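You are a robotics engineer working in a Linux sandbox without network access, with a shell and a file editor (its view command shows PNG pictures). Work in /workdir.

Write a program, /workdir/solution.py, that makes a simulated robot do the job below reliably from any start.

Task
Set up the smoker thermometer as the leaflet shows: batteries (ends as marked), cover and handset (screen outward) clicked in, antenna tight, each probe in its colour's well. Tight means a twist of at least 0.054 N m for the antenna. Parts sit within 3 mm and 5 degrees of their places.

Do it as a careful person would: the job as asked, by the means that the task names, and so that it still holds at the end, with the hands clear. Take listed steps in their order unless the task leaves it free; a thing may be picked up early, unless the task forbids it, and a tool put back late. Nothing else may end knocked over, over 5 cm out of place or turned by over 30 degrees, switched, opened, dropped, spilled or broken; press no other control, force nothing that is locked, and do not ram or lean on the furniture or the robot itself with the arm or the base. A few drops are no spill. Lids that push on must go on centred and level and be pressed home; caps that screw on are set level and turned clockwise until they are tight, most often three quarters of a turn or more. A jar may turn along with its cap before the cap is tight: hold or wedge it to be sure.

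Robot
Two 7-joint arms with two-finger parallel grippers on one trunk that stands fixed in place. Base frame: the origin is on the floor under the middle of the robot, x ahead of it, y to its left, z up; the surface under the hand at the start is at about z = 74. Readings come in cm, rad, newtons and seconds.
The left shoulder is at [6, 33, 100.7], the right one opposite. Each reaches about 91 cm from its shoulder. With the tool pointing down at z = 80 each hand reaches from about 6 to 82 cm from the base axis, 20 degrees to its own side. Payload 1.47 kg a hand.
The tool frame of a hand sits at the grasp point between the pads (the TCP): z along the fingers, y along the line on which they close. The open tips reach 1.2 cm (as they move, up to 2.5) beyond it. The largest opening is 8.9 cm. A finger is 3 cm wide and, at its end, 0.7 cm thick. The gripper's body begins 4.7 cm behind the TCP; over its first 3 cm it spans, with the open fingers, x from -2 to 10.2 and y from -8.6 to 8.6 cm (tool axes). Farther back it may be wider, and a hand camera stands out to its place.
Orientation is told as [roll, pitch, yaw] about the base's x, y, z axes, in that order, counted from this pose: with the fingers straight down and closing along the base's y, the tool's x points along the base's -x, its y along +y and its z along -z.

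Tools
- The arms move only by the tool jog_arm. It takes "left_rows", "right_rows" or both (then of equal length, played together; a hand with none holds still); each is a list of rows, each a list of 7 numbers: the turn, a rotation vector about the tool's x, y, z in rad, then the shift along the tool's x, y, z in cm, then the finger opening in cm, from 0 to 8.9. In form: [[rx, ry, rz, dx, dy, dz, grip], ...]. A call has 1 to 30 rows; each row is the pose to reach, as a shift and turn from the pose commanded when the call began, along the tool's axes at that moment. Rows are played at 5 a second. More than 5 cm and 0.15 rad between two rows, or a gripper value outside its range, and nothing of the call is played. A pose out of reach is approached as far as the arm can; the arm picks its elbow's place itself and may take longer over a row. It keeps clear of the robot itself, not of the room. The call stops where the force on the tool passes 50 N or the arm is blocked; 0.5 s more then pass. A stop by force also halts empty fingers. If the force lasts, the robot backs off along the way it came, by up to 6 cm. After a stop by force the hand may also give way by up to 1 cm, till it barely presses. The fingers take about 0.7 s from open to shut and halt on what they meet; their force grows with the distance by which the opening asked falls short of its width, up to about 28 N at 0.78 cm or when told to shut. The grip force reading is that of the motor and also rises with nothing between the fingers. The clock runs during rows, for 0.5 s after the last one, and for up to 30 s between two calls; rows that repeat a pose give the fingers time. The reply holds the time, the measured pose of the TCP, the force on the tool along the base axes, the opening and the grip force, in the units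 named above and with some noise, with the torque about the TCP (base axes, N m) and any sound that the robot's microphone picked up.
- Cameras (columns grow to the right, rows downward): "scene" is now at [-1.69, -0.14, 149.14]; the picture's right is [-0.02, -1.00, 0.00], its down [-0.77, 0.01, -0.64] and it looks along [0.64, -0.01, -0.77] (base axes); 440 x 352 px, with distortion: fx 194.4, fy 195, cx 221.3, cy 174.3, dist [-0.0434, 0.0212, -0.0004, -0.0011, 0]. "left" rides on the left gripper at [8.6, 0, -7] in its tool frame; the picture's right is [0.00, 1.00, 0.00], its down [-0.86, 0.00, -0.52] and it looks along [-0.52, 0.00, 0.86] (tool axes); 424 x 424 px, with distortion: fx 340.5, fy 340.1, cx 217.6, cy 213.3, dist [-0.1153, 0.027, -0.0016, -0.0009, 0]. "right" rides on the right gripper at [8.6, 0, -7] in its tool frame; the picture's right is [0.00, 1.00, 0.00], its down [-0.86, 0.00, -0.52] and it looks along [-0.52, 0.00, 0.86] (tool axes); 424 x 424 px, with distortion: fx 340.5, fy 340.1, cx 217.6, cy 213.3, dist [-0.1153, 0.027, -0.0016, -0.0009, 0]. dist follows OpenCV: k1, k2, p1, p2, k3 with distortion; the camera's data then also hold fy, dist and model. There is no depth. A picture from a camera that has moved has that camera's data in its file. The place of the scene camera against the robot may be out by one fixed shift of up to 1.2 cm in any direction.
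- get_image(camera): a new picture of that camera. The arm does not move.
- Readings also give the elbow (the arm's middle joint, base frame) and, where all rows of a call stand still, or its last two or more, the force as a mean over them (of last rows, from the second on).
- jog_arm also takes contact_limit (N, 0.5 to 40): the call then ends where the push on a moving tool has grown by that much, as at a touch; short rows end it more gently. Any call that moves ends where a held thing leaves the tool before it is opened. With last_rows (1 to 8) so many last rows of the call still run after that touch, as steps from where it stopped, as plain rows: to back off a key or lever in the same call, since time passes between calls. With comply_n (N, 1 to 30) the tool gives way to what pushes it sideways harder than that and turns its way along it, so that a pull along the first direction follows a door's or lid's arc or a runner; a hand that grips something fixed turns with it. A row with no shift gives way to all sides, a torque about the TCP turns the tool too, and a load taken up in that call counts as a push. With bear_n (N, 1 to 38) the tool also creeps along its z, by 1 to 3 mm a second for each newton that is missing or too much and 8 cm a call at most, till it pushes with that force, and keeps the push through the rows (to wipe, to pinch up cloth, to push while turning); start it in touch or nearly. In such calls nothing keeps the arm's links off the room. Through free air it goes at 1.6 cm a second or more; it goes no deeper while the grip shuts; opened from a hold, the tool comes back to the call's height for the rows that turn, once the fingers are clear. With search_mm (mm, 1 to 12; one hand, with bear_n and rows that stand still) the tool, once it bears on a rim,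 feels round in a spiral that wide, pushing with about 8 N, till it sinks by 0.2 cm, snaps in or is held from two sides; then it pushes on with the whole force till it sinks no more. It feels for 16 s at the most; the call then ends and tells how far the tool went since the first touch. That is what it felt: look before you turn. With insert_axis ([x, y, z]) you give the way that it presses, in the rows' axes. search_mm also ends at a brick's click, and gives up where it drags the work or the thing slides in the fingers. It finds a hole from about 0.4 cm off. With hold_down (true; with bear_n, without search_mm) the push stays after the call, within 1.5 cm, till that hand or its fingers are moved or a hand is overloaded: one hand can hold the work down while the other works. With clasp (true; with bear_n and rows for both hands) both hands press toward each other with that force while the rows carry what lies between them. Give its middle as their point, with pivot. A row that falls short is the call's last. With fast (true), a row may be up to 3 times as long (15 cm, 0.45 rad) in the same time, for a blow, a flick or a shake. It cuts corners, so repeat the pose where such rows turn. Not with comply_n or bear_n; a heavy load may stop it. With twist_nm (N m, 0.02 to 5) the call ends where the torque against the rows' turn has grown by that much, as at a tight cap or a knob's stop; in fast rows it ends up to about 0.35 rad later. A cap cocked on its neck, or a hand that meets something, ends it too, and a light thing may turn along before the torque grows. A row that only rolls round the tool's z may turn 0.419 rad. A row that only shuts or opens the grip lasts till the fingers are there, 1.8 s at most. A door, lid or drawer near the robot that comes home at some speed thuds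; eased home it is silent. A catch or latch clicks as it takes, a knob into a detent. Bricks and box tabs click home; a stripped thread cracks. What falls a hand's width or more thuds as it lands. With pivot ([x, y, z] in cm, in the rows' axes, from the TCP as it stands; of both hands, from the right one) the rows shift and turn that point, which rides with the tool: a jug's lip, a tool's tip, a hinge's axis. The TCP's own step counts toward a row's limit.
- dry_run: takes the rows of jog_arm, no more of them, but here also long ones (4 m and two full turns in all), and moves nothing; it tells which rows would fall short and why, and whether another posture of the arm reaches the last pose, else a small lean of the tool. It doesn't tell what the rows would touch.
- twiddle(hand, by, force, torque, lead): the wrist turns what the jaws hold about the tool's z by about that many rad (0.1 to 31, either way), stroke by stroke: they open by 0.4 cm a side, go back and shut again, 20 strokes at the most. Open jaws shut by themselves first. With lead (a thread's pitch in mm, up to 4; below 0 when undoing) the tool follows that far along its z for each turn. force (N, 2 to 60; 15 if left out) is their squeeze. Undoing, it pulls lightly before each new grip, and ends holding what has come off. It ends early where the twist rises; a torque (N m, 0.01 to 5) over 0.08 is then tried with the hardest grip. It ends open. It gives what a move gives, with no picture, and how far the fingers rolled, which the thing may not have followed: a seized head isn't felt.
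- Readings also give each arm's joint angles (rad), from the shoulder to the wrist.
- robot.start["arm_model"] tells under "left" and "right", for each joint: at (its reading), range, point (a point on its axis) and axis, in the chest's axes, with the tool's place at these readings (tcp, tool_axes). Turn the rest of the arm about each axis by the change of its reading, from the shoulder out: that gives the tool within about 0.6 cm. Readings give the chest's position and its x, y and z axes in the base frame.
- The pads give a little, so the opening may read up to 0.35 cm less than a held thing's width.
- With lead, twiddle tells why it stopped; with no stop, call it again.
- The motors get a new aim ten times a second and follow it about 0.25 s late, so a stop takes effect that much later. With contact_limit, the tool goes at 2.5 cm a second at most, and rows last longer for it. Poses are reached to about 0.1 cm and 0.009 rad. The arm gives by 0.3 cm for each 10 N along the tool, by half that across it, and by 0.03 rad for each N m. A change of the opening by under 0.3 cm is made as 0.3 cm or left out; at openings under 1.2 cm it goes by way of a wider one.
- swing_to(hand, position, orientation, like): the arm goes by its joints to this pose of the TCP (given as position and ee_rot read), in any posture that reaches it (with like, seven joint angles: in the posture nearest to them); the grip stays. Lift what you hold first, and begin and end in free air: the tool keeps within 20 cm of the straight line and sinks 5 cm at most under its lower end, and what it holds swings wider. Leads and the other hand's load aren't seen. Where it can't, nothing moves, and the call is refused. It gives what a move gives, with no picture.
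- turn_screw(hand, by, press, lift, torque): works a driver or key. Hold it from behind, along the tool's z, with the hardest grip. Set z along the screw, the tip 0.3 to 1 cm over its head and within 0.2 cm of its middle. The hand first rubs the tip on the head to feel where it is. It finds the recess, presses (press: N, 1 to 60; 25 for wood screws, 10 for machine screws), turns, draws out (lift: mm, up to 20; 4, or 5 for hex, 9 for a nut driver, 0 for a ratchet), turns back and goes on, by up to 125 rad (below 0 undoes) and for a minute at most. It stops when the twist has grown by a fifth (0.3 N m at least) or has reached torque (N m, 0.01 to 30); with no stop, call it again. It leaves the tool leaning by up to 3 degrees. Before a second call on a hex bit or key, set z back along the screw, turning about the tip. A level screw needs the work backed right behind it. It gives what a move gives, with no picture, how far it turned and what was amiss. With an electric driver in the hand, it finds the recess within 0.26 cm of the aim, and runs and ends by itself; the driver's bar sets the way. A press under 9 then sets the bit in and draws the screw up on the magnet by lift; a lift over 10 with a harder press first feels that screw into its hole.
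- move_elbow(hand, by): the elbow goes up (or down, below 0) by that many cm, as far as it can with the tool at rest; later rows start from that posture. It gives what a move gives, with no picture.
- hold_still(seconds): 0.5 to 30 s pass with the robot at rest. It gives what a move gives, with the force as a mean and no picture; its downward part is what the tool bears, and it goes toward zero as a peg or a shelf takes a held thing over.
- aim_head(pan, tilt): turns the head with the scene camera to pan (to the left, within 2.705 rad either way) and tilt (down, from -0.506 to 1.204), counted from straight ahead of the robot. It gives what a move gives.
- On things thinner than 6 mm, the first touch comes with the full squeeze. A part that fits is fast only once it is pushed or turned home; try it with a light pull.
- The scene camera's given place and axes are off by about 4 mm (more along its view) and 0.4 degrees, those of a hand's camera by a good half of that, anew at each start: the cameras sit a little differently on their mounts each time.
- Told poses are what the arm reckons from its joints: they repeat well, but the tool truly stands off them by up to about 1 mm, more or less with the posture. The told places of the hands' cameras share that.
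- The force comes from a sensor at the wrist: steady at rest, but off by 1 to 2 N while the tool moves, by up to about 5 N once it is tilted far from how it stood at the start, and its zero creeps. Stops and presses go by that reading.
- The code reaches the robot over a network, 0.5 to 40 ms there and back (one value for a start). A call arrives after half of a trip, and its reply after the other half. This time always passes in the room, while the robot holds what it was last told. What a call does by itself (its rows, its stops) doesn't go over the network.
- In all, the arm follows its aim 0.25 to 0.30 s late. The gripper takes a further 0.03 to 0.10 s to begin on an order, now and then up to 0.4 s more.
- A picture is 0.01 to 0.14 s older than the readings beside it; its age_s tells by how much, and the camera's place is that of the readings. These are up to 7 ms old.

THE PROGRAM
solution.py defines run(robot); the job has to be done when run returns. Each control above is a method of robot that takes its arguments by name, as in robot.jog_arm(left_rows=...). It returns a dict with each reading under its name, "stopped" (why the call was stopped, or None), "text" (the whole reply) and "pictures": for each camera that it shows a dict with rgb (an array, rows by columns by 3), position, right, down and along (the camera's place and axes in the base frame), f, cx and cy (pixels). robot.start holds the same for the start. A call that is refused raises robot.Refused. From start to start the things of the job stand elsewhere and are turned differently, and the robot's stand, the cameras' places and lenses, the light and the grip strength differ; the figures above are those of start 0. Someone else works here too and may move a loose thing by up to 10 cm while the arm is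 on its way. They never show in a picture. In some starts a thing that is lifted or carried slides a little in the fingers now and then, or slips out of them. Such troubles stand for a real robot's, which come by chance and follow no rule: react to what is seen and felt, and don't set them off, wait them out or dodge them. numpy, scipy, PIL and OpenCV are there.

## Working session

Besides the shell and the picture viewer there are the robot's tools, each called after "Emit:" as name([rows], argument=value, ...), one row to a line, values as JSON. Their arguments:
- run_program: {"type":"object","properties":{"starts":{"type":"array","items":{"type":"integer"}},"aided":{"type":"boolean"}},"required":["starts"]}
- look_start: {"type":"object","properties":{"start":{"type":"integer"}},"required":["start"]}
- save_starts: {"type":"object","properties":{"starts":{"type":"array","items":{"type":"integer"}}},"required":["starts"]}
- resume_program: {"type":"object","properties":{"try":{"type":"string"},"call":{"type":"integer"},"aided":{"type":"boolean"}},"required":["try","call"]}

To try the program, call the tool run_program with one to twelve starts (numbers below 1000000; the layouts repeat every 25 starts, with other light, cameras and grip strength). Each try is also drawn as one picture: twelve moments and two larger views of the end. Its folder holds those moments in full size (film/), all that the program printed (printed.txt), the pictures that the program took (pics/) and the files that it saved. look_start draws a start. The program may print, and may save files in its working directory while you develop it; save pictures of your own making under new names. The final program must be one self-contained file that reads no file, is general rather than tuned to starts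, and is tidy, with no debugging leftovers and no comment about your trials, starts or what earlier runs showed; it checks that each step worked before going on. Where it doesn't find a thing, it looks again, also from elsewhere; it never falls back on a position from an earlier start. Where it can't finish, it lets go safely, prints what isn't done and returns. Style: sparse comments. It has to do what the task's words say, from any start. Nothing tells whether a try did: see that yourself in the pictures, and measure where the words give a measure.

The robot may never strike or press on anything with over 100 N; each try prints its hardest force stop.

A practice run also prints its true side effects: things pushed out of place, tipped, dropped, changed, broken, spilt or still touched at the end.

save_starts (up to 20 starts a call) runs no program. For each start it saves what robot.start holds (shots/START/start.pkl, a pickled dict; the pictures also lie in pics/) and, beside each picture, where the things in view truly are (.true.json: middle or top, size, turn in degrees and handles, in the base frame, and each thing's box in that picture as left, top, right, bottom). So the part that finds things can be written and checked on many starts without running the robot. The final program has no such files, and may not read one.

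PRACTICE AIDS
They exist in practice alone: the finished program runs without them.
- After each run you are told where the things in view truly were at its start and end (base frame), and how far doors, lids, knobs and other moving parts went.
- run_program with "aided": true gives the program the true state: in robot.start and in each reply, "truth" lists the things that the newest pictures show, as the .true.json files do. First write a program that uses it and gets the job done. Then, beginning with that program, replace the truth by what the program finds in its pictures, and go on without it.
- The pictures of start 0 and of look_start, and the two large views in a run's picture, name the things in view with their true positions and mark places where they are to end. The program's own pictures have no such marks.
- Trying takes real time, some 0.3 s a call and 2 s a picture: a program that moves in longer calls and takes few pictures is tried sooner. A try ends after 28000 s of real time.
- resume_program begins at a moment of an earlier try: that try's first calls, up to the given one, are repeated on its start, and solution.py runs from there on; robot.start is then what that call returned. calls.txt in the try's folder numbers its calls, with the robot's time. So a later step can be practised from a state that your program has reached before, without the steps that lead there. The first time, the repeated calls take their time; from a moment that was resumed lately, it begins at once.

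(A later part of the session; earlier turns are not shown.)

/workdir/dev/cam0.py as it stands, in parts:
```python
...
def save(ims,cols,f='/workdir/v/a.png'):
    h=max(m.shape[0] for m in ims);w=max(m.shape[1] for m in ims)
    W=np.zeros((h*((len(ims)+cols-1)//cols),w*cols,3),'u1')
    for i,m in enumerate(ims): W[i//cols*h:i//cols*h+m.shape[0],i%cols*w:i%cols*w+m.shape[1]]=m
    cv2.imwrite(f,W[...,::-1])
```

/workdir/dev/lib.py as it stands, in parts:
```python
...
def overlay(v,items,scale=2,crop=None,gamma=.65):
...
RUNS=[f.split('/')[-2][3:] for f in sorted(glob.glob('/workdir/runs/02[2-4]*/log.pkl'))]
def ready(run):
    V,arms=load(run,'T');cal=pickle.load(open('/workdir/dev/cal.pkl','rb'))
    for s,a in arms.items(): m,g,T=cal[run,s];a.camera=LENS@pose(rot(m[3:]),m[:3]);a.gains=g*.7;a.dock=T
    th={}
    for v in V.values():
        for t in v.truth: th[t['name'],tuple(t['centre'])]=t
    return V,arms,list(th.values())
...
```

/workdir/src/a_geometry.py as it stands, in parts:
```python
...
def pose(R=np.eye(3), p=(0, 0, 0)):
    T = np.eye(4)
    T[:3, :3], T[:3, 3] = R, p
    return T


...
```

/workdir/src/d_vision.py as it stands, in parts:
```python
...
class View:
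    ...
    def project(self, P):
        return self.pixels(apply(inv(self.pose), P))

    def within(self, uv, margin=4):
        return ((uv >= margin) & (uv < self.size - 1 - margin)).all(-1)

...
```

```bash
cd /workdir && cat src/g_world.py src/h_planning.py
```

```text
# ---------------------------------------------------------------- the room

class World:
    """The robot, what it knows of the room, and how it looks for things."""

    def __init__(self, robot):
        self.robot, self.last = robot, robot.start
        self.arms = [Arm(self, 'left'), Arm(self, 'right')]
        self.dock = self.board = None
        self.leaflet = boxes()
        self.parts, self.views = [], []
        self.clicks, self.bay_open, self.sharing = 0, True, False

    def call(self, name, **arguments):
        self.last = getattr(self.robot, name)(**arguments)
        heard = ' '.join(line for line in self.last['text'].splitlines() if line.startswith('heard'))
        self.clicks += 'snap' in heard or 'click' in heard
        return self.last

    def other(self, arm):
        return self.arms[arm is self.arms[0]]

    @property
    def floors(self):
        return moved(self.board, FLOORS)

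    def loose(self, *without):
        known = [p for p in self.parts if p.place is not None and not p.holder and p not in without]
        return np.vstack([boxes()] + [moved(p.place, p.shape) for p in known])

    def fixed(self):
        return np.vstack([moved(self.dock, np.vstack([DOCK_BASE, DOCK_TOP])), moved(self.board, FIXTURES),
                          self.leaflet])

    def solids(self, *without):
        return np.vstack([self.fixed(), self.loose(*without)])

    def obstacles(self, arm):
        if self.dock is None:
            return boxes((0, 150, -99, 99, 0, TABLE_Z + 16), (72, 150, -99, 99, 0, TABLE_Z + 28), (0, 150, 55, 99, 0, 200))
        other = self.other(arm)
        unseen = [moved(self.board @ shift(p.lead), boxes((-3, 3, -8, 8, -12, 2.5)))
                  for p in self.parts if p.pose is None]
        return np.vstack([self.solids(), self.floors, moved(self.board, WALLS), other.solids(other.aim), *unseen])

    def make_room(self, arm):
        other = self.other(arm)
        if not self.sharing and distance(other.aim, other.home) > 1:
            self.sharing = True
            try:
                other.travel(other.home)
            finally:
                self.sharing = False

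    def viewpoints(self, arm, point, way, marks, unlike):
        """Tool poses from which the point is seen from about that far, each with a cost."""
        blocks = boxes() if self.dock is None else self.solids()
        for yaw, pitch, farther in product(range(0, 360, 30), (-15, 0, 15, 30), (0, 6)):
            R = pointing_down(yaw * DEG, pitch * DEG)
            sight = R @ arm.camera[:3, :3] @ unit(np.array([0, -0.08, 1]))
            eye = point - (way + farther) * sight
            T = pose(R, eye - R @ arm.camera[:3, 3])
            if T[2, 3] > TABLE_Z + 16.5 and arm.chain.slack(T) > 1.5:
                alike = sum(max(0, np.arccos(0.75) - np.arccos(min(1, sight @ unit(point - v.pose[:3, 3]))))
                            for v in unlike)
                covered = hidden(marks, eye, blocks).mean() if len(marks) else 0
                effort = distance(T, arm.aim) / 40 + angle_between(T, arm.aim) / 5
                yield 8 * alike + 6 * covered + farther / 8 + np.arccos(-sight[2]) + effort, arm, T

    def look(self, point, way, marks=(), unlike=(), arms=None):
        """A picture of the point that shows the marks, from another side than the views in unlike."""
        point = np.asarray(point, float)
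        arms = arms or [arm for arm in self.arms if not arm.part]
        options = [o for arm in arms for o in self.viewpoints(arm, point, way, marks, unlike)]
        tries = 0
        for _, arm, T in sorted(options, key=lambda o: o[0]):
            self.make_room(arm)
            if gap(moved(T, gripper(OPEN)), self.obstacles(arm)) > 2.5 and arm.chain.posture(T) is not None:
                try:
                    arm.travel(T)
                except Trouble:
                    tries += 1
                    if tries < 6:
                        continue
                    break
                arm.set_grip(OPEN)
                self.views.append(arm.picture())
                return self.views[-1]
        raise Trouble('found no place to look from')

    def views_of(self, point, way, marks, count, unlike=()):
        """Pictures of the marks from different sides, out of the recent ones where they will do."""
        chosen, blocks = [], self.solids()
        for view in sorted(self.views, key=lambda v: np.linalg.norm(v.pose[:3, 3] - point)):
            sight = unit(point - view.pose[:3, 3])
            if (len(chosen) < count and np.linalg.norm(point - view.pose[:3, 3]) < way + 9
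                    and view.sees(marks, blocks).mean() > 0.9
                    and all(sight @ unit(point - v.pose[:3, 3]) < 0.85 for v in [*chosen, *unlike])):
                chosen.append(view)
        while len(chosen) < count:
            chosen.append(self.look(point, way, marks, [*chosen, *unlike]))
        return chosen

    def find_dock(self):
        spots = [(61, 0), (58, 18), (58, -18), (45, 0), (50, 35), (50, -35)]
        if self.dock is not None:
            spots.insert(0, self.dock[:2, 3])
        earlier = []
        for x, y in spots * 2:
            earlier.append(self.look((x, y, TABLE_Z + 2), 47, unlike=earlier[-len(spots):-len(spots) + 1]))
            dock = spot_dock(earlier[-1])
            if dock is not None:
                self.set_dock(dock)
                return
        raise Trouble('the dock is nowhere to be seen')

    def set_dock(self, dock):
        for part in self.parts:
            if part.done:
                part.place = dock @ inv(self.dock) @ part.place
        self.dock = dock

    def refit_dock(self, view, *hiding):
        blocks = np.vstack([self.loose(), *hiding])
        dock, counts = fit([view], dock_body(self.bay_open), self.dock, (0.5, 0.5, 0.002, 0.001, 0.001, 0.03),
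                           blocks, (14, 8, 4, 2, 2))
        if counts[0, 0] > 40 and agreement(counts) < 0.5:
            raise DockMoved('the dock is not where it was')
        self.set_dock(dock)

    def survey(self):
        """Finds the dock and the leaflet and tunes both cameras."""
        self.board = shift([0, 0, TABLE_Z + BOARD_THICKNESS])
        self.find_dock()
        self.board = self.dock
        self.leaflet = moved(self.board @ shift([24, 0, -BOARD_THICKNESS]), LEAFLET)
        for arm in sorted(self.arms, key=lambda a: a is not self.views[-1].arm):
            views = [v for v in self.views[-1:] if v.arm is arm]
            middle = apply(self.dock, (0, 0, 3))
            marks = apply(self.dock, [(x, 4.5, 1.3) for x in SLOTS] + [well + 0.1 * Z for well in WELLS.values()])
            for _ in range(3):
                views.append(self.look(middle, 28, marks, views[-2:], [arm]))
            self.set_dock(calibrate(arm, views, self.dock))
            balance(arm, views, self.dock)
            self.board = self.dock
        wide = self.look(apply(self.board, (12, 0, 0)), 47, apply(self.board, [(15, y, 0) for y in (-15, 0, 15)]))
        leaflet = spot_leaflet([wide], self.board)
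        if leaflet is None:
            leaflet = spot_leaflet(self.views, self.board)
        if leaflet is not None:
            self.leaflet = moved(leaflet, LEAFLET)

    def lookalikes(self, part, dock_too):
        """Boxes round the known things that may be taken for the part."""
        others = [p for p in self.parts if p.tone != part.tone and not isinstance(p, Handset)]
        on_dock = np.vstack([DOCK_BASE, DOCK_TOP]) if dock_too else TOWER_MARKS
        return np.vstack([self.loose(part, *others), self.leaflet, moved(self.dock, on_dock)])

    def inspect(self, part, spot, guesses=()):
        """Looks closely at a spot; tells whether the part is there."""
        marks = spot + ring(np.ptp(part.core, axis=0)[:2].max() / 2 + 1.2, 1.2 * Z, 8)
        views = self.views_of(spot, 27, marks, 2)
        on_dock = gap(moved(shift(spot), boxes((0, 0, 0, 0, -9, 0))), moved(self.dock, DOCK_BASE)) < 0
        part.place = recognise(part, views, spot, guesses, self.solids(part), self.floors,
                               self.lookalikes(part, part.tone == 'dark' and not on_dock))
        part.views = views
        return part.place is not None

    def leads(self, part, view, thorough):
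        """The spots where a picture shows patches that may be the part."""
        sizes = np.sort(np.ptp(part.core, axis=0))
        mask = view.mask(part.tone) & ~view.paint(self.lookalikes(part, not thorough))
        spots = []
        for _, middle, area in blobs(mask, 20):
            spot = view.at_height(middle, self.board[2, 3] + 0.8)[0]
            area = area * (np.linalg.norm(spot - view.pose[:3, 3]) / view.focal[0]) ** 2 / (sizes[1] * sizes[2])
            if (0.1 if thorough else 0.25) < area < 2.6 and 24 < spot[0] < 92 and abs(spot[1]) < 66:
                spots.append(spot)
        return sorted(spots, key=lambda s: np.linalg.norm(s - apply(self.board, part.lead)))[:5]

    def find(self, part):
        """Looks for a part where it should be, and then all over the table."""
        guesses = [self.board @ T for T in part.guesses] if part.place is None else [part.place]
        part.place, part.guesses = None, []
        for group in [guesses] * (len(guesses) > 1) + [[T] for T in guesses]:
            if self.inspect(part, np.mean([apply(T, part.middle) for T in group], 0), group):
                return
        areas = sorted(AREAS, key=lambda area: np.linalg.norm(area - part.lead[:2]))
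        earlier = {}
        for thorough in (False, True):
            tried = []
            for area in [tuple(part.lead[:2])] + areas:
                point = apply(self.board, (*area, 0))
                marks = point + ring(6, 3.5 * Z, 8)
                view = self.views_of(point, 40, marks, 1, earlier.get(area, []))[0]
                earlier[area] = [view]
                for spot in self.leads(part, view, thorough):
                    if all(np.linalg.norm(spot - s) > 2.5 for s in tried):
                        tried.append(spot)
                        if self.inspect(part, spot):
                            return
        raise Lost(f'the {part.name} is nowhere to be seen')


# ---------------------------------------------------------------- planning

Choice = namedtuple('Choice', 'cost arm grasp tool', defaults=(None, None, None))
NO_CHOICE = Choice(np.inf)
SHUT = Grasp(None, 0.0, 0.0, 0)
HANDOVER_COST, DETOUR_COST = 5, 14


def cheapest(choices):
    return min(choices, key=lambda c: c.cost, default=NO_CHOICE)


class Planner(World):
    """Chooses arms, grasps and tool poses."""

    def best_tool(self, arm, grasp, tools, way, around, bound=np.inf, watched=None):
        """The cheapest of the tool poses at which the fingers can open and shut, and from which they can go that way."""
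        ranked = []
        for T in tools[tools[:, 2, 2] < -0.45]:
            slack = min(arm.chain.slack(T), arm.chain.slack(shift(way) @ T))
            if slack > 0.9:
                effort = angle_between(T, arm.aim) / 6 + distance(T, arm.aim) / 100
                ranked.append((lean(T) / 0.35 + 0.6 * max(0, 3.5 - slack) + effort, T))
        best, hand = Choice(bound), gripper(grasp.opening, grasp.width)
        for cost, T in sorted(ranked, key=lambda r: r[0]):
            if cost > best.cost:
                break
            if gap(moved(T, hand), self.floors, 0.5) < 0.05:
                continue
            room = gap(np.vstack([moved(shift(u * way) @ T, hand) for u in (0, 0.5, 1)]), around, 2.5)
            cost += 0.5 / (max(room, 0) + 0.15) + 30 * max(-room, 0)
            if watched is not None:
                cost += 2 * hidden(watched, (shift(way) @ T @ arm.camera)[:3, 3], around).mean()
            if room > -0.12 and cost < best.cost and self.can_take(arm, T):
                best = Choice(cost, arm, grasp, T)
        return best if best.arm else NO_CHOICE

    @staticmethod
    def can_take(arm, T):
        q = arm.chain.posture(T)
        return q is not None and abs(q[6]) < arm.chain.high[6] - 0.15

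    def plan_seat(self, arm, part, grasp, bound=np.inf):
        """The tool pose at which a part, held with this grasp, has gone into its place."""
        entered, rise = raised(self.dock @ part.seat, part.entry), max(part.rim - part.entry + 1.5, 4)
        return self.best_tool(arm, grasp._replace(opening=grasp.width + 0.5), entered @ np.array(part.turns) @ grasp.tool,
                              rise * Z, self.solids(part), bound, apply(raised(entered, rise), [part.middle]))

    def takers(self, arm, part):
        """The grasps with which an arm can seat a part, the cheapest first."""
        seats = [(grasp, self.plan_seat(arm, part, grasp)) for grasp in part.grasps if grasp.opening > grasp.width + 1.5]
        return sorted((Choice(grasp.cost + seat.cost, arm, grasp) for grasp, seat in seats if seat.arm),
                      key=lambda c: c.cost)

    @staticmethod
    def fit_together(giving, taking):
        """Whether two hands can hold a part at once, and either can open."""
        between = inv(giving.tool) @ taking.tool
        return gap(gripper(round(min(giving.width + 1.4, OPEN), 1), giving.width),
                   moved(between, gripper(taking.opening, taking.width))) > 0.3

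    def clear_height(self, part):
        """How far a part has to be lifted to come free."""
        around = self.solids(part)
        for height in np.arange(3, 14, 0.5):
            if gap(moved(raised(part.place, height), part.shape), around) > 1.4:
                return height
        return 3

    def plan_pick(self, part, arms=None):
        """The best way to pick a part up, with an eye to how it gets to its place."""
        around, rise = self.solids(part), self.clear_height(part) * Z
        best, takers = NO_CHOICE, {}
        for grasp in sorted(part.grasps, key=lambda g: g.cost):
            tools = part.place @ np.array(part.turns) @ grasp.tool
            for arm in arms or self.arms:
                pick = self.best_tool(arm, grasp, tools, rise, around, best.cost - grasp.cost - 0.2)
                if not pick.arm:
                    continue
                cost = grasp.cost + pick.cost + sum(2 for T in part.failed if np.allclose(T, pick.tool, atol=0.3))
                onward = min(self.plan_seat(arm, part, grasp, best.cost - cost).cost, DETOUR_COST)
                if part.large and onward > HANDOVER_COST and cost + HANDOVER_COST < best.cost:
                    other = self.other(arm)
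                    if other not in takers:
                        takers[other] = self.takers(other, part)
                    taker = next((c for c in takers[other] if self.fit_together(grasp, c.grasp)), NO_CHOICE)
                    onward = min(onward, HANDOVER_COST + taker.cost / 2)
                best = cheapest([best, pick._replace(cost=cost + onward)])
        return best

    def plan_handover(self, giver, grasp):
        """The other arm's grasp and the giver's pose for passing a part over, or None."""
        taker = self.other(giver)
        toward = unit(taker.chain.shoulder - giver.chain.shoulder)
        for choice in self.takers(taker, giver.part):
            if not self.fit_together(grasp, choice.grasp):
                continue
            a, b = grasp.tool[:3, 2], choice.grasp.tool[:3, 2]
            axes = frame(a - b, a + b + 1e-3 * grasp.tool[:3, 0], giver.part.middle)
            for tilt, x, z in product((0, 20, -20, 45, -45, 90, -90), (41, 36), (14, 20)):
                T = frame(toward, rot(tilt * DEG * Y) @ -Z, (x, 0, TABLE_Z + z)) @ inv(axes)
                ends = ((giver, T @ grasp.tool), (taker, T @ choice.grasp.tool))
                if all(gap(moved(tool, gripper(OPEN)), np.vstack([self.solids(), self.floors])) > 3
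                       and self.can_take(arm, tool) and self.can_take(arm, tool @ shift(-7 * Z)) for arm, tool in ends):
                    return choice.grasp, T @ grasp.tool
        return None

    def plan_rest(self, arm, grasp):
        """The tool pose for laying the held part down in the open."""
        part, choices = arm.part, []
        around, grasp = self.solids(), grasp._replace(opening=min(grasp.width + 1.2, OPEN))
        flips = part.flips if part.marks else part.flips[:1]
        for rank, (rest, flip) in enumerate(product(part.rests, flips)):
            for (x, y), yaw in product(RESTING_PLACES, range(0, 360, 45)):
                T = pose(rot(yaw * DEG * Z) @ rest) @ flip
                T = shift(apply(self.board, (x, y, -BOARD_THICKNESS)) - apply(T, part.middle) * [1, 1, 0]
                          - apply(T, corners(part.shape))[..., 2].min() * Z) @ T
                cost = abs(y) / 16 + rank + angle_between(T, self.dock @ part.seat) / 3
                if cost < cheapest(choices).cost and gap(moved(T, part.shape), around) > 3.5:
                    choice = self.best_tool(arm, grasp, T @ np.array(part.turns) @ grasp.tool, 4 * Z, around,
                                            cheapest(choices).cost - cost)
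                    choices.append(choice._replace(cost=choice.cost + cost))
        return cheapest(choices)

    def plan_poke(self, part, point):
        """The tool pose that has the shut fingertips on the point."""
        tools = []
        for yaw, pitch in product(range(0, 360, 90), (0, 15, -15)):
            R = pointing_down(heading(self.dock) + yaw * DEG, pitch * DEG)
            tools.append(pose(R, point - R @ [-1.4 * np.sign(pitch), 0, tip_reach(0)]))
        return cheapest(self.best_tool(arm, SHUT, np.array(tools), 3 * Z, self.solids(part)) for arm in self.arms)

    def pushers(self, part, direction):
        """Tool poses with the shut fingertips just behind a lying part."""
        P, tools = apply(part.place, corners(part.shape)).reshape(-1, 3), []
        middle, tips = apply(part.place, part.middle), np.array(oblong(-1.5, 1.5, -0.7, 0.7, tip_reach(0)))
        behind = middle + direction * (((P - middle) @ direction).min() - 0.6)
        behind[2] = P[:, 2].min() + 0.3
        across = np.cross(Z, direction)
        for yaw, pitch, roll, aside in product(range(0, 360, 15), (-15, 0, 15, 30, 45), range(-20, 21, 10), (0, 0.5, -0.5)):
            R = rot(roll * DEG * direction) @ rot(-pitch * DEG * across) @ pointing_down(
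                np.arctan2(direction[1], direction[0]) + yaw * DEG)
            Q = tips @ R.T
            front = Q[Q @ direction > (Q @ direction).max() - 0.2].mean(0)
            if front[2] - Q[:, 2].min() < 0.8 or pitch > 0:
                tools.append(pose(R, behind + aside * across - np.r_[front[:2], Q[:, 2].min()]))
        return np.array(tools)

    def plan_nudge(self, part):
        """A push along the surface that brings a hemmed-in part to where it can be grasped."""
        start, around = part.place, self.solids(part)
        axes = [unit(a * [1, 1, 0]) for a in start[:3, 2 if part.round else 0:3].T if abs(a[2]) < 0.3]
        for length, axis, sense in product((3, 5, 7, 9, 11), axes, (1, -1)):
            way = length * sense * axis
            swept = np.vstack([moved(shift(u * way) @ start, part.shape) for u in np.linspace(0, 1, 6)])
            part.place = shift(way) @ start
            helps = gap(swept, np.vstack([around, self.floors])) > -0.3 and self.plan_pick(part).arm
            part.place = start
            if helps:
                tools = self.pushers(part, sense * axis)
                plan = cheapest(self.best_tool(arm, SHUT, tools, way + 0.6 * sense * axis, around) for arm in self.arms)
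                if plan.arm:
                    return plan, way + 0.6 * sense * axis
        raise Trouble(f'no way to grasp the {part.name}')
```

```bash
cd /workdir && cat src/i_job.py src/z_dev.py; cat tr.sh; cat dev/ed.py dev/lib.py dev/t12.py
```

```text
# ---------------------------------------------------------------- the job

HOPS = [[(0, 0), (1, 0), (-1, 0), (0, 1), (0, -1)],
        [(0, 0), (2, 0), (-2, 0), (1, 1), (-1, -1), (1, -1), (-1, 1)],
        [(0, 0), (3, 0), (-3, 0), (0, 2), (0, -2), (2, 1), (-2, -1), (2, -1), (-2, 1)]]
TIGHT_NM = 0.08


class Job(Planner):
    def present_grasp(self, arm):
        return Grasp(inv(arm.part.held), arm.gripped_width, arm.gripped_width, 0)

    def take(self, arm, part, grasp):
        """Shuts the fingers on a part and checks that they have it."""
        arm.set_grip(0.0)
        self.views = []
        if abs(arm.width - grasp.width + 0.05) > 0.3:
            arm.set_grip(grasp.opening)
            arm.back_off()
            raise Trouble(f'the fingers missed the {part.name}')
        if part.holder:
            part.holder.part = None
        arm.part, arm.gripped, arm.gripped_width = part, arm.width, grasp.width
        part.holder, part.held = arm, inv(grasp.tool)

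    def let_go(self, arm, spare):
        part = arm.part
        part.place, part.views = part.levelled(arm.pose @ part.held), []
        part.holder = arm.part = None
        self.views = []
        arm.set_grip(min(arm.gripped_width + spare, OPEN))
        arm.back_off()

    def hover(self, arm, tool):
        """Brings the hand to where its camera has a close view of what it is to grasp."""
        for back, level in ((6, 0), (4.5, 0), (3, 4), (3.5, 0)):
            T = arm.above(tool @ shift(-back * Z), level, False)
            if gap(arm.solids(T), self.obstacles(arm)) > 0.3 and arm.chain.posture(T) is not None:
                return arm.travel(T)
        raise Trouble('there is no room over the part')

    def confirm(self, part, view):
        """Checks in a close picture that a part still lies where it did, and refines its pose."""
        blocks = self.solids(part)
        T, score = refine(part, part.place, [view], blocks, (12, 8, 4, 2), (0.4, 0.4, 0.08, 0.05, 0.05, 0.1))
        shifted = np.linalg.norm(apply(T, part.middle) - apply(part.place, part.middle))
        if score < 0.45 or shifted > 0.45 or angle_between(T, part.place) > 0.12:
            part.lead, part.place, self.views = apply(inv(self.board), part.place[:3, 3]), None, []
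            raise Trouble(f'the {part.name} is not where it was')
        views = part.views + [view]
        if len(views) > 1:
            T = refine(part, T, views, blocks, (4, 3, 2), (0.3, 0.3, 0.3, 0.1, 0.1, 0.1))[0]
        if len(views) > 1 and part.marks:
            T = best_flip(part, T, views, blocks, self.floors)[0]
        part.place = T

    def pick(self, part):
        plan = self.plan_pick(part)
        for _ in range(3):
            if not plan.arm:
                raise Trouble(f'no way to grasp the {part.name}')
            arm, meant = plan.arm, plan.tool
            part.failed.append(meant)
            self.make_room(arm)
            if arm.grip > plan.grasp.opening:
                arm.set_grip(max(plan.grasp.opening, 3.0))
            self.hover(arm, meant)
            part.failed.pop()
            self.confirm(part, arm.picture())
            plan = self.plan_pick(part, [arm])
            if plan.arm and distance(plan.tool, meant) < 2.5 and angle_between(plan.tool, meant) < 0.45:
                break
        else:
            raise Trouble(f'no steady plan for the {part.name}')
        rise = self.clear_height(part)
        part.failed.append(plan.tool)
        arm.set_grip(plan.grasp.opening)
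        arm.line(plan.tool @ shift(-4 * Z), step=1, rest=1)
        arm.line(arm.exactly(plan.tool @ shift(-1.2 * Z)), step=0.4, contact_limit=3)
        arm.line(arm.exactly(plan.tool), step=0.2, contact_limit=3)
        if distance(arm.pose, plan.tool) > 0.3:
            arm.back_off()
            raise Trouble(f'the fingers met something on the way to the {part.name}')
        self.take(arm, part, plan.grasp)
        if arm.touch(rise * Z, 14, 0.5):
            self.let_go(arm, 0.6)
            raise Trouble(f'the {part.name} is caught')
        part.failed.pop()

    def lay_down(self, arm):
        plan = self.plan_rest(arm, self.present_grasp(arm))
        if not plan.arm:
            raise Trouble(f'no place to lay the {arm.part.name} down')
        arm.travel(raised(plan.tool, 3))
        arm.lower(3.4)
        self.let_go(arm, 1.2)

    def hand_over(self, giver):
        """Passes the part to the other hand; tells whether there was a way to."""
        part, taker = giver.part, self.other(giver)
        for _ in range(3):
            plan = self.plan_handover(giver, self.present_grasp(giver))
            if plan is None:
                return False
            grasp, shown = plan
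            giver.travel(shown)
            own = giver.picture()
            part.held = held_pose(part, own, boxes())
            self.sharing = True
            taker.set_grip(grasp.opening)
            taker.travel(giver.aim @ part.held @ grasp.tool @ shift(-7 * Z))
            view, blocks = taker.picture(), moved(giver.pose, fingers(giver.width))
            meant = giver.pose @ part.held
            T, score = refine(part, meant, [own, view], blocks, (12, 8, 4, 2), (0.3, 0.3, 0.3, 0.05, 0.05, 0.05))
            if part.marks:
                T = min((T @ flip for flip in part.flips), key=lambda F: mismatch(part, F, [own, view], blocks))
            part.held = inv(giver.pose) @ T
            if score > 0.45 and angle_between(T, meant) < 0.3 and self.fit_together(self.present_grasp(giver), grasp):
                break
            self.sharing = False
        else:
            return False
        tool = T @ grasp.tool
        taker.line(tool @ shift(-3 * Z), step=1, rest=1)
        if not taker.line(taker.exactly(tool), step=0.4, contact_limit=4):
            taker.back_off(7)
            raise Trouble(f'the hands could not meet at the {part.name}')
        self.take(taker, part, grasp)
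        giver.set_grip(min(grasp.width + 1.4, giver.gripped_width + 1.4, OPEN))
        giver.back_off(8)
        self.sharing = False
        return True

    def height(self, part):
        """How far a held part is above its seat."""
        return (part.holder.pose @ part.held)[2, 3] - (self.dock @ part.seat)[2, 3]

    def line_up(self, arm):
        """Holds the part just over its place, going by the camera; gives the tool's pose for the place."""
        part = arm.part
        plan = self.plan_seat(arm, part, self.present_grasp(arm))
        for _ in range(4):
            if not plan.arm:
                return None
            arm.travel(raised(plan.tool, part.rim - part.entry + 1.5))
            view, meant = arm.picture(), plan.tool
            self.refit_dock(view, moved(view.tool @ part.held, grown(part.shape, 0.5)))
            part.held = held_pose(part, view, self.solids())
            plan = self.plan_seat(arm, part, self.present_grasp(arm))
            if plan.arm and distance(plan.tool, meant) < 0.5 and angle_between(plan.tool, meant) < 0.06:
                break
        return plan.tool

    def insert(self, arm):
        """Lowers the part into its place, trying round about where it meets the rim."""
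        part = arm.part
        inside = max((part.entry + part.rim) / 2, part.rim - 0.9)
        for hops in HOPS:
            tool = self.line_up(arm)
            if tool is None:
                return False
            along = unit(np.cross(tool[:3, 1], Z))
            for a, b in hops:
                over = shift(1.2 * part.play * (a * along + b * np.cross(Z, along))) @ tool
                arm.line(raised(over, part.rim - part.entry + 0.5), step=0.6, rest=1)
                arm.line(arm.exactly(raised(over, part.rim - part.entry + 0.5)), rest=1)
                arm.lower(part.rim - part.entry + 0.9)
                if part.entry + 0.25 < self.height(part) < part.rim - 0.12:
                    arm.press(5, self.height(part) - part.entry)
                if self.height(part) < inside:
                    return True
                arm.step(0.6 * Z, step=0.4)
        raise Trouble(f'the {part.name} would not go in')

    def bring(self, part):
        """Gets a part from wherever it lies into its place, still held."""
        for _ in range(5):
            if not part.holder:
                if part.place is None or not part.views:
                    self.find(part)
                self.pick(part)
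            if not self.insert(part.holder) and not (part.large and self.hand_over(part.holder)):
                self.lay_down(part.holder)
            elif self.height(part) < part.rim and distance(part.pose, self.dock @ part.seat) < part.rim + 0.5:
                return part.holder
        raise Trouble(f'found no way to get the {part.name} to its place')

    def poke(self, part, force):
        """Presses a part home with the shut fingers."""
        seat = self.dock @ part.seat
        top = np.r_[seat[:2, 3], apply(seat, corners(part.shape))[..., 2].max()]
        plan = self.plan_poke(part, top + part.entry * Z)
        if not plan.arm:
            raise Trouble(f'no way to press on the {part.name}')
        arm = plan.arm
        if distance(arm.aim, plan.tool) > 6 or angle_between(arm.aim, plan.tool) > 0.4:
            arm.travel(raised(plan.tool, 3))
        arm.set_grip(0.0)
        arm.line(arm.exactly(raised(plan.tool, 1.2)), step=1, rest=1)
        arm.lower(1.6 + part.entry)
        proud = arm.pose[2, 3] - plan.tool[2, 3] + part.entry
        clicked = proud < part.entry + 0.4 and arm.press(force, proud + 0.3)
        proud = arm.pose[2, 3] - plan.tool[2, 3] + part.entry
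        arm.step(4 * Z, step=1)
        if abs(proud) > (0.45 if clicked else 0.1):
            raise Trouble(f'the {part.name} did not click in')

    def twist(self, arm):
        reply = self.call('hold_still', seconds=0.8)
        return np.array(reply[f'{arm.side}_torque']) @ arm.aim[:3, 2]

    def screw(self, part):
        """Turns the antenna down on its stud till it is tight."""
        part.place = raised(self.dock @ part.seat, part.entry)
        around, axial = self.solids(part), [g for g in part.grasps if g.tool[2, 2] < -0.999]
        plans = [self.best_tool(arm, g._replace(opening=2.2), part.place @ np.array(part.turns) @ g.tool, 3 * Z, around)
                 for arm in self.arms for g in axial]
        plan = cheapest(p._replace(cost=p.cost + p.grasp.cost) for p in plans if p.arm)
        if not plan.arm:
            raise Trouble('no way to turn the antenna')
        arm, before = plan.arm, self.dock
        arm.set_grip(3.0)
        self.hover(arm, plan.tool)
        self.refit_dock(arm.picture())
        tool = self.dock @ inv(before) @ plan.tool
        arm.line(tool @ shift(-4.5 * Z), step=1, rest=1)
        if not arm.line(arm.exactly(tool), step=0.4, contact_limit=3):
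            arm.back_off()
            raise Trouble('the antenna does not stand on its stud')
        arm.line(arm.exactly(tool), rest=1)
        tight = False
        for _ in range(3):
            reply = self.call('twiddle', hand=arm.side, by=31, force=15, torque=0.07, lead=1.1)
            arm.aim, arm.grip = arm.pose, arm.width
            if reply['stopped']:
                tight = self.tighten(arm)
            if tight:
                break
        arm.set_grip(2.6)
        arm.back_off(5.5)
        if not tight:
            raise Trouble('the antenna did not get tight')

    def tighten(self, arm):
        """Turns on with the hardest grip; tells whether the twist got to what is needed."""
        if arm.joints[6] > arm.chain.high[6] - 1.4 or arm.joints[6] < arm.chain.low[6] + 1.4:
            arm.line(arm.aim @ turn(-np.sign(arm.joints[6]) * 1.2 * Z))
        idle, twists = self.twist(arm), []
        arm.set_grip(0.0)
        while len(twists) < 10 and max(twists, default=0) < TIGHT_NM and abs(arm.width - 1.25) < 0.35:
            arm.line(arm.aim @ turn(0.1 * Z))
            twists.append(abs(self.twist(arm) - idle))
        arm.set_grip(2.2)
        return max(twists, default=0) >= TIGHT_NM or (len(twists) > 4 and np.mean(twists[-4:]) > 0.062)

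    def near_seat(self, part):
        if part.place is None or part.holder:
            return False
        seat = self.dock @ part.seat
        offset = apply(part.place, part.middle) - apply(seat, part.middle)
        skew = min(angle_between(part.place, seat @ t) for t in part.turns)
        return np.hypot(*offset[:2]) < 0.45 and abs(offset[2] - part.entry / 2) < part.entry / 2 + 0.35 and skew < 0.2

    def install(self, part):
        if not part.holder and not part.views:
            self.find(part)
        clicked = False
        if not self.near_seat(part):
            arm = self.bring(part)
            if part.large:
                clicked = arm.press(28, self.height(part) + 0.3) and self.height(part) < 0.4
            elif isinstance(part, Antenna):
                arm.press(5, 0.5)
            elif isinstance(part, Probe) and self.height(part) > 0.3:
                arm.press(6, self.height(part))
            self.let_go(arm, 0.5 if isinstance(part, Battery) else 1.0)
        if isinstance(part, Antenna):
            self.screw(part)
        elif isinstance(part, Probe):
            self.find(part)
            if not self.near_seat(part):
                raise Trouble(f'the {part.name} is not down in its well')
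        elif not clicked:
            self.poke(part, 28 if part.large else 20)
        part.place, part.done = self.dock @ part.seat, True
        self.bay_open &= not isinstance(part, Cover)
        self.views = []

    def recover(self, part, trouble):
        """Frees the hands and forgets what is no longer sure."""
        self.sharing, self.views, part.views = False, [], []
        arm = part.holder
        if arm and arm.width < 0.3:
            part.lead = apply(inv(self.board), part.pose[:3, 3]) * [1, 1, 0]
            part.place = part.holder = arm.part = None
            arm.set_grip(3.0)
        elif arm:
            arm.gripped = arm.width
            self.lay_down(arm)
        if isinstance(trouble, DockMoved):
            self.find_dock()

    def see_through(self, part):
        trouble = None
        for _ in range(8):
            try:
                if trouble:
                    self.recover(part, trouble)
                return self.install(part)
            except Lost:
                raise
            except Trouble as error:
                print(f'{error}; trying again')
                trouble = error
        raise trouble

    def list_parts(self):
        views = [v for v in self.views if np.linalg.norm(v.pose[:3, 3] - self.dock[:3, 3]) < 45]
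        batteries = [Battery('battery', frame(-Z, plus_side(views, self.dock, x) * Y, (x, BAY_Y, BAY_FLOOR + 0.7)),
                             (-3, 25, 0)) for x in SLOTS]
        cover = Cover('cover', shift([0, BAY_Y, DECK + 0.1]), (-3, 25, 0))
        antenna = Antenna('antenna', shift(STUD), (8.5, 17.5, 6))
        antenna.guesses = [shift([8.5, 17.5, 0])]
        probes = [Probe(colour) for colour in WELLS]
        handset = Handset('handset', shift(POCKET + 3.9 * Z), (-4, -23, 0))
        self.parts = [*batteries, cover, antenna, *probes, handset]
        for part in [*probes, handset, antenna, cover, *batteries]:
            self.find(part)

    def work(self):
        self.survey()
        self.list_parts()
        for part in self.parts:
            self.see_through(part)

    def finish(self):
        for arm in self.arms:
            try:
                if arm.part:
                    self.lay_down(arm)
                self.sharing = True
                arm.travel(arm.home)
            except Trouble as error:
                print(error)


def run(robot):
    job = Job(robot)
    try:
        job.work()
    except (Trouble, robot.Refused) as error:
        left = [part.name for part in job.parts if not part.done] or ['everything']
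        print(f'Stopped: {error}. Not done: {", ".join(left)}.')
    job.finish()


# ---- development tracing
import pickle, time, traceback
_log, _pics, _depth, _job = open('trace.txt', 'w'), [], [0], []
np.set_printoptions(suppress=True, precision=2, linewidth=200)
def _fmt(a):
    if isinstance(a, Part): return a.name
    if isinstance(a, Arm): return a.side
    if isinstance(a, Choice): return 'Choice(%.1f %s %s open %s)' % (a.cost, _fmt(a.arm), _fmt(a.tool), a.grasp and round(a.grasp.opening,1))
    if isinstance(a, View): return 'view%d' % getattr(a, 'n', -1)
    if isinstance(a, Grasp): return 'grasp'
    if isinstance(a, np.ndarray) and a.shape == (4, 4): return 'T(%s x%s z%s)' % (a[:3, 3], a[:3, 0], a[:3, 2])
    if isinstance(a, np.ndarray) and a.size > 7: return 'arr'
    if isinstance(a, (list, tuple)): return '[' + ','.join(map(_fmt, a[:4])) + ']'
    if isinstance(a, (float, np.floating)): return '%.2f' % a
    return str(a)[:60]
def _say(s):
    _log.write('%6.1f %s%s\n' % (_job[0].last['time_s'] if _job else 0, ' ' * _depth[0], s)); _log.flush()
def _wrap(f, name, after=None, quiet=False):
    def g(*a, **k):
        shown = [x for x in a if not isinstance(x, World)]
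        if not quiet: _say('>%s %s' % (name, ' '.join(map(_fmt, shown))))
        _depth[0] += 1
        try: r = f(*a, **k)
        except Exception as e:
            _depth[0] -= 1; _say('!%s %r' % (name, e)); raise
        _depth[0] -= 1
        if r is not None or after: _say('<%s %s %s' % (name, _fmt(r), after(*a) if after else ''))
        return r
    return g
for _n in 'survey find_dock take let_go hover pick lay_down hand_over line_up bring poke screw tighten install recover finish'.split():
    setattr(Job, _n, _wrap(getattr(Job, _n), _n))
for _n in 'plan_pick plan_handover plan_rest plan_poke twist height'.split():
    setattr(Job, _n, _wrap(getattr(Job, _n), _n, quiet=True))
for _n in 'find inspect confirm'.split():
    setattr(Job, _n, _wrap(getattr(Job, _n), _n, lambda s, p, *a: _fmt(p.place)))
Job.insert = _wrap(Job.insert, 'insert')
Job.refit_dock = _wrap(Job.refit_dock, 'refit_dock', lambda s, *a: _fmt(s.dock), True)
Arm.press = _wrap(Arm.press, 'press')
held_pose = _wrap(held_pose, 'held_pose', lambda p, *a: 'was ' + _fmt(p.held), True)
_picture = Arm.picture
def _pic(self):
    data = self.bot.robot.get_image(camera=self.side)
    d = data['pictures'][self.side]; v = View(d, self); v.n = len(_pics)
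    _pics.append(dict(d, rgb=np.asarray(d['rgb']), side=self.side, T=self.pose, width=self.width, name=str(v.n), truth=data.get('truth'),
                      camera=self.camera, gains=self.gains, dock=self.bot.dock, board=self.bot.board, leaflet=self.bot.leaflet,
                      parts=[(p.name, p.place, p.held if p.holder else None, p.holder and p.holder.side) for p in self.bot.parts]))
    _say('picture %d %s' % (v.n, self.side))
    return v
Arm.picture = _pic
_call, _count = World.call, [0]
def _traced(self, name, **k):
    if not _job: _job.append(self)
    r = _call(self, name, **k); _count[0] += 1
    s = k.get('hand') or ('left' if 'left_rows' in k else 'right')
    heard = [l for l in r['text'].splitlines() if l.startswith('heard')]
    _say('. %s %s %s %s p%s w%.2f F%s %s %s' % (name, s[0], len(k.get(s + '_rows', '')) or '', k.get('contact_limit', ''), np.array(r[s + '_position']), r[s + '_grip_width'],
         np.array(r[s + '_force']).round(1), (r['stopped'] or '')[:150], ' '.join(heard)))
    if name == 'twiddle': _say(r['text'][:300].replace('\n', ' | '))
    return r
World.call = _traced
_run = run
def run(robot):
    t = time.process_time()
    try: _run(robot)
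    except Exception:
        _say(traceback.format_exc()); print(traceback.format_exc()[-700:])
    pickle.dump(_pics, open('log.pkl', 'wb'))
    print('t %.0f cpu %.0f pics %d calls %d' % (_job[0].last['time_s'], time.process_time() - t, len(_pics), _count[0]))
# tr.sh run t0 t1 [width]
awk -v a=$2 -v b=$3 '$1>=a && $1<=b' /workdir/runs/*$1/trace.txt | sed -e 's/  */ /g; s/\[ /[/g; s/ \]/]/g; s/jog_arm //; s/-0\.\([] ]\)/0\1/g; s/\([0-9]\)\.\([] ]\)/\1\2/g' | cut -c1-${4:-150}
import glob
def sub(a,b,f=None):
    fs=[g for g in sorted(glob.glob('/workdir/src/*.py')) if a in open(g).read() and (f is None or f in g)]
    assert len(fs)==1,(fs,a[:80])
    s=open(fs[0]).read(); assert s.count(a)==1,(s.count(a),a[:80]); open(fs[0],'w').write(s.replace(a,b))
def between(a,z,b,f=None):
    """replaces from a up to (not including) z"""
    fs=[g for g in sorted(glob.glob('/workdir/src/*.py')) if a in open(g).read() and (f is None or f in g)]
    assert len(fs)==1,(fs,a[:80])
    s=open(fs[0]).read();assert s.count(a)==1,a; i=s.index(a);j=s.index(z,i+len(a)) if z else len(s);open(fs[0],'w').write(s[:i]+b+s[j:])
import pickle,glob,sys,time,types
sys.path.insert(0,'/workdir/dev')
for f in sorted(glob.glob('/workdir/src/[a-x]_*.py')): exec(compile(open(f).read(),f,'exec'))
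from cam0 import save
np.set_printoptions(suppress=True,linewidth=170,precision=3)
LENS=pose(np.c_[Y,np.cross([-.517,0,.856],Y),unit(np.array([-.517,0,.856]))],[8.6,0,-7]);LENS[:3,1]=unit(LENS[:3,1])
class FakeArm:
    def __init__(s,side): s.side=side;s.camera=LENS;s.gains=np.ones(3);s.width=8.9
def load(run,src='cam'):
    log=pickle.load(open(glob.glob(f'/workdir/runs/*{run}/log.pkl')[-1],'rb'));arms={k:FakeArm(k) for k in('left','right')};V={}
    for i,c in enumerate(log):
        a=arms[c['side']];a.width=c['width'];a.pose=c['T'];v=View(c,a);v.truth=c.get('truth');v.name=c['name'];v.data=c
        V[c['name']]=V[i]=v
    return V,arms
def true_dock(V):
    for v in V.values():
        for t in v.truth:
            if t['name']=='thermometer dock': return pose(rot((t['yaw']+90)*DEG*Z),[*t['centre'][:2],75.2])
def overlay(v,items,scale=2,crop=None,gamma=.65):
    m=cv2.resize((255*(np.clip(v.rgb,0,255)/255.)**gamma).astype('u1'),None,fx=scale,fy=scale,interpolation=cv2.INTER_CUBIC)
    for body,T,blocks in items:
        C=inv(v.pose)@T;E=outline(v,body,C,moved(inv(v.pose),blocks))
        if not len(E): continue
        uv=v.pixels(apply(C,E[:,0]));tg,n,w=trace(v,v.rgb,E,C,2)
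        for p,e,k in zip(uv,np.linalg.norm(tg-uv,axis=1),w): cv2.circle(m,tuple(((p+.5)*scale*4-2).astype(int)),5,(255,0,255) if k==0 else (0,255,255) if e<.6 else (0,0,255),-1,cv2.LINE_AA,2)
    if crop is not None:
        c,r=crop;c=np.clip(c,r,424-r);m=m[int((c[1]-r)*scale):int((c[1]+r)*scale),int((c[0]-r)*scale):int((c[0]+r)*scale)].copy()
    return m
RUNS=[f.split('/')[-2][3:] for f in sorted(glob.glob('/workdir/runs/02[2-4]*/log.pkl'))]
def ready(run):
    V,arms=load(run,'T');cal=pickle.load(open('/workdir/dev/cal.pkl','rb'))
    for s,a in arms.items(): m,g,T=cal[run,s];a.camera=LENS@pose(rot(m[3:]),m[:3]);a.gains=g*.7;a.dock=T
    th={}
    for v in V.values():
        for t in v.truth: th[t['name'],tuple(t['centre'])]=t
    return V,arms,list(th.values())
def crop(v,P,r,scale,items=(),gamma=.8): return overlay(v,items,scale,(v.project(np.array(P,float)),r),gamma)
class _A: pass
class _Rb: pass
def replay(run,n):
    """views of a run, and a Job as it stood at picture n"""
    log=pickle.load(open(glob.glob(f'/workdir/runs/*{run}/log.pkl')[-1],'rb'));V=[]
    r=_Rb();r.start=pickle.load(open('/workdir/shots/%d/start.pkl'%(int(run.split('start')[1])%25),'rb'));J=Job(r)
    c=log[n];J.dock,J.board,J.leaflet=c['dock'],c['board'],c['leaflet']
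    A={}
    for c in log:
        a=A.setdefault(c['side'],_A());a.side,a.width,a.pose,a.camera,a.gains=c['side'],c['width'],c['T'],c['camera'],c['gains']
        v=View(c,a);v.data=c;v.truth=c['truth'];V.append(v)
    for a in J.arms:
        a.aim=a.home
        if a.side in A: a.camera=A[a.side].camera
    if log[n]['parts']:
        f=J.find;J.find=lambda p:None;J.views=V[:8];J.list_parts();J.find=f
        for p,(name,place,held,side) in zip(J.parts,log[n]['parts']): p.place,p.held=place,held
    return V,J
from lib import *
# offline planning on the true layouts
class Rb: pass
def world(run):
    V,arms,th=ready(run);r=Rb();r.start=pickle.load(open('/workdir/shots/%d/start.pkl'%(int(run[-3:])%25),'rb'));J=Job(r);J.dock=J.board=true_dock(V)
    for a in J.arms: a.aim=a.home
    lt=[t for t in th if 'leaflet' in t['name']][0];J.leaflet=moved(pose(rot((lt['yaw']+90)*DEG*Z),[*lt['centre'][:2],74]),LEAFLET)
    B=[];P={}
    for t in th:
        c=np.array(t['centre']);n=t['name'];Rz=rot(t['yaw']*DEG*Z)
        if n=='battery':
            p=Battery(n,frame(-Z,-Y,(SLOTS[len(B)],BAY_Y,1.9)),c);p.place=pose(Rz@rot(90*DEG*Y),c);B.append(p)
        elif n=='battery cover': p=Cover('cover',shift([0,BAY_Y,2.9]),c);p.place=pose(Rz@rot(90*DEG*Z),c-.3*Z)
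        elif n=='antenna': p=Antenna(n,shift(STUD),c);p.place=shift(c-3.9*Z)
        elif n=='handset': p=Handset(n,shift(POCKET+3.9*Z),c);p.place=pose(Rz@rot(90*DEG*Z)@rot((-90 if t['tilt']>45 else 0)*DEG*Y),c)
        elif 'probe' in n: p=Probe(n.split()[0]);p.place=shift(c-6*Z)
        else: continue
        if n in('battery','battery cover','handset'):
            vs=[v for k,v in V.items() if isinstance(k,str) and np.linalg.norm(v.pose[:3,3]-c)<45 and v.sees(c[None]+.9*Z,J.fixed()).all()];p.place=refine(p,p.place,vs,J.fixed())[0]
        P[p.name]=p
    J.parts=B+[P[n] for n in ['cover','antenna']+[c+' probe' for c in WELLS]+['handset']]
    return J
if __name__=='__main__':
  for run in [r for r in RUNS if len(sys.argv)<2 or r[-3:] in sys.argv[1]]:
    J=world(run);out=[];t0=time.time()
    for p in J.parts:
        c=J.plan_pick(p)
        if not c.arm:
            try:
                n,way=J.plan_nudge(p);out.append('%s:NUDGE %s %.0f lean %d way %s'%(p.name[:3],n.arm.side,n.cost,lean(n.tool)/DEG,way.round(1)));p.place=shift(way-.6*unit(way))@p.place;c=J.plan_pick(p)
            except Trouble: pass
        if not c.arm: out.append(p.name[:3]+':NONE')
        else:
            s=J.plan_seat(c.arm,p,c.grasp);out.append('%s:%s%.0f/%d>%s'%(p.name[:3],c.arm.side[0],c.cost,lean(c.tool)/DEG+.5,'%d'%(lean(s.tool)/DEG+.5) if s.arm else 'X'))
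        p.place=J.dock@p.seat
    print(run[-3:],' '.join(out),'%.0fs'%(time.time()-t0))
```

```bash
cd /workdir && ls runs | head -80; ls shots | head -30; cat dev/sh.py dev/cam0.py | head -60; (cd dev && time python t12.py 101,119)
```

```text
002_start1
004_start0
005_start0
006_start0
007_start0
008_start0
009_start0
010_start8
011_start8
012_start8
013_start8
014_start1
015_start1
016_start1
017_start8
018_start8
019_start8
020_start8
021_start1
022_start100
022_start102
023_start101
023_start103
023_start104
023_start105
023_start106
023_start107
023_start108
023_start109
023_start110
023_start111
023_start112
023_start113
024_start114
024_start115
024_start116
024_start117
024_start118
024_start119
024_start120
024_start121
024_start122
024_start123
024_start124
025_start0
026_start0
027_start0
027_start10
027_start13
027_start2
027_start3
027_start5
027_start7
027_start8
0
1
10
11
12
13
14
15
16
17
18
19
2
20
21
22
23
24
3
4
5
6
7
8
9
"""sh.py run cols scale n[:radius]...: pictures with the model overlay as known right after them"""
import sys;sys.path.insert(0,'/workdir/dev')
from lib import *
run=sys.argv[1];ims=[];sc=float(sys.argv[3])
for a in sys.argv[4:]:
    n,_,what=a.partition(':');n=int(n);V,J=replay(run,n);v=V[n];items=[];c=None
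    if what!='raw':
      items=[(dock_body(),J.dock,moved(v.tool,fingers(v.width)))] if J.dock is not None else []
      for p,(nm,pl,held,side) in zip(J.parts,v.data['parts']):
        if side==v.data['side']:
            try: H=held_pose(p,v,J.fixed());print(n,nm,H[:3,3],H[:3,2])
            except Trouble as e: H=held;print(n,e)
            items.append((p.body,v.tool@H,moved(v.tool,fingers(v.width))))
        elif pl is not None and not side: items.append((p.body,pl,J.fixed()))
    if what and what!='raw': u,w,r=map(int,what.split(','));m=overlay(v,items,sc*212/r,(np.array([u,w]),r),.8);m=cv2.resize(m,(int(424*sc),)*2)
    else: m=overlay(v,items,sc,None,.8)
    cv2.putText(m,str(n),(3,14),0,.55,(0,255,255),1);ims.append(m)
save(ims,int(sys.argv[2]))
import numpy as np, cv2, pickle
def proj(c,P):
    P=np.asarray(P,float); d=P-c['position']
    x=d@c['right'];y=d@c['down'];z=d@c['along']
    x=x/z;y=y/z;k1,k2,p1,p2,k3=c['dist'];r2=x*x+y*y
    f=1+k1*r2+k2*r2*r2+k3*r2**3
    return np.stack([c['cx']+c['f']*(x*f+2*p1*x*y+p2*(r2+2*x*x)),c['cy']+c['fy']*(y*f+p1*(r2+2*y*y)+2*p2*x*y)],-1)
def ortho(c,x0,x1,y0,y1,z,s):
    X,Y=np.meshgrid(np.arange(x1,x0,-1/s),np.arange(y1,y0,-1/s),indexing='ij')
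    uv=proj(c,np.stack([X,Y,X*0+z],-1)).astype('f4')
    return cv2.remap(np.asarray(c['rgb']),uv[...,0],uv[...,1],cv2.INTER_CUBIC)
def plane(c,O,U,V,u0,u1,v0,v1,s,grid=1,gamma=0.6,lab=2):
    "picture of the plane O+uU+vV; u to the right, v upward"
    Vv,Uu=np.meshgrid(v1-(np.arange(int((v1-v0)*s))+.5)/s,u0+(np.arange(int((u1-u0)*s))+.5)/s,indexing='ij')
    P=np.asarray(O,float)+Uu[...,None]*np.asarray(U,float)+Vv[...,None]*np.asarray(V,float)
    uv=proj(c,P).astype('f4')
    m=cv2.remap(np.asarray(c['rgb']),uv[...,0],uv[...,1],cv2.INTER_CUBIC)
    m=(255*(m/255.)**gamma).astype('u1'); o=m.copy()
    if grid:
        for u in np.arange(np.ceil(u0),u1,grid):
            x=int((u-u0)*s); cv2.line(o,(x,0),(x,9999),(0,255,255) if u else (255,0,255),1)
        for v in np.arange(np.ceil(v0),v1,grid):
            y=int((v1-v)*s); cv2.line(o,(0,y),(9999,y),(0,255,255) if v else (255,0,255),1)
        m=cv2.addWeighted(m,0.75,o,0.25,0)
        for u in np.arange(np.ceil(u0),u1,grid):
            if u%lab==0: cv2.putText(m,'%d'%u,(int((u-u0)*s)+1,11),0,0.4,(0,0,255),1)
        for v in np.arange(np.ceil(v0),v1,grid):
            if v%lab==0: cv2.putText(m,'%d'%v,(1,int((v1-v)*s)-1),0,0.4,(0,0,255),1)
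    return m
def ld(f): return pickle.load(open(f,'rb'))
def save(ims,cols,f='/workdir/v/a.png'):
    h=max(m.shape[0] for m in ims);w=max(m.shape[1] for m in ims)
    W=np.zeros((h*((len(ims)+cols-1)//cols),w*cols,3),'u1')
    for i,m in enumerate(ims): W[i//cols*h:i//cols*h+m.shape[0],i%cols*w:i%cols*w+m.shape[1]]=m
    cv2.imwrite(f,W[...,::-1])
101 bat:l4/0>0 bat:l5/8>8 bat:NONE cov:l3/0>0 ant:l1/0>0 red:r2/0>0 yel:r2/0>0 gre:r2/0>0 blu:r2/0>0 han:r8/12>X 22s
119 bat:l4/0>0 bat:l5/1>0 bat:NONE cov:l3/0>0 ant:l2/0>0 red:r4/8>8 yel:r5/8>8 gre:r4/8>8 blu:r4/0>0 han:l8/1>X 15s
real	0m40.404s
user	0m40.221s
sys	0m0.320s
```

```bash
cd /workdir && cat > dev/show2.py <<'E'
from lib import *
ims=[]
for run in sys.argv[1:]:
    V,arms,th=ready([r for r in RUNS if r.endswith(run)][0])
    b=[t for t in th if t['name']=='battery']
    c=max(b,key=lambda t:t['centre'][0])['centre']
    print(run,[(t['centre'],t['yaw']) for t in b],[ (t['name'],t['centre'],t.get('yaw')) for t in th if t['name'] in('thermometer dock',) or 'leaflet' in t['name']])
    vs=[v for k,v in V.items() if isinstance(k,str) and v.within(v.project(np.array(c)),60)]
    vs.sort(key=lambda v:np.linalg.norm(v.pose[:3,3]-c))
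    for v in vs[:2]: ims.append(overlay(v,[],1.3,None,.8))
save(ims,2)
E
rm -f v/a.png; cd dev && python show2.py 101 119
```

```text
101 [([40.6, 5.4, 74.7], -72.0), ([77.9, 27.7, 74.7], -42.0), ([75.1, -5.4, 74.7], -92.0)] [('thermometer dock', [59.2, -5.5, 80.4], -90.0), ('thermometer leaflet', [85.1, -13.2, 87.3], -93.0)]
119 [([55.2, 23.1, 75.9], -19.0), ([62.1, 17.0, 76.3], 90.0), ([77.0, -3.0, 74.7], 91.0)] [('thermometer dock', [64.2, -0.5, 80.4], -90.0), ('thermometer leaflet', [90.9, -0.8, 87.3], -95.0)]
```

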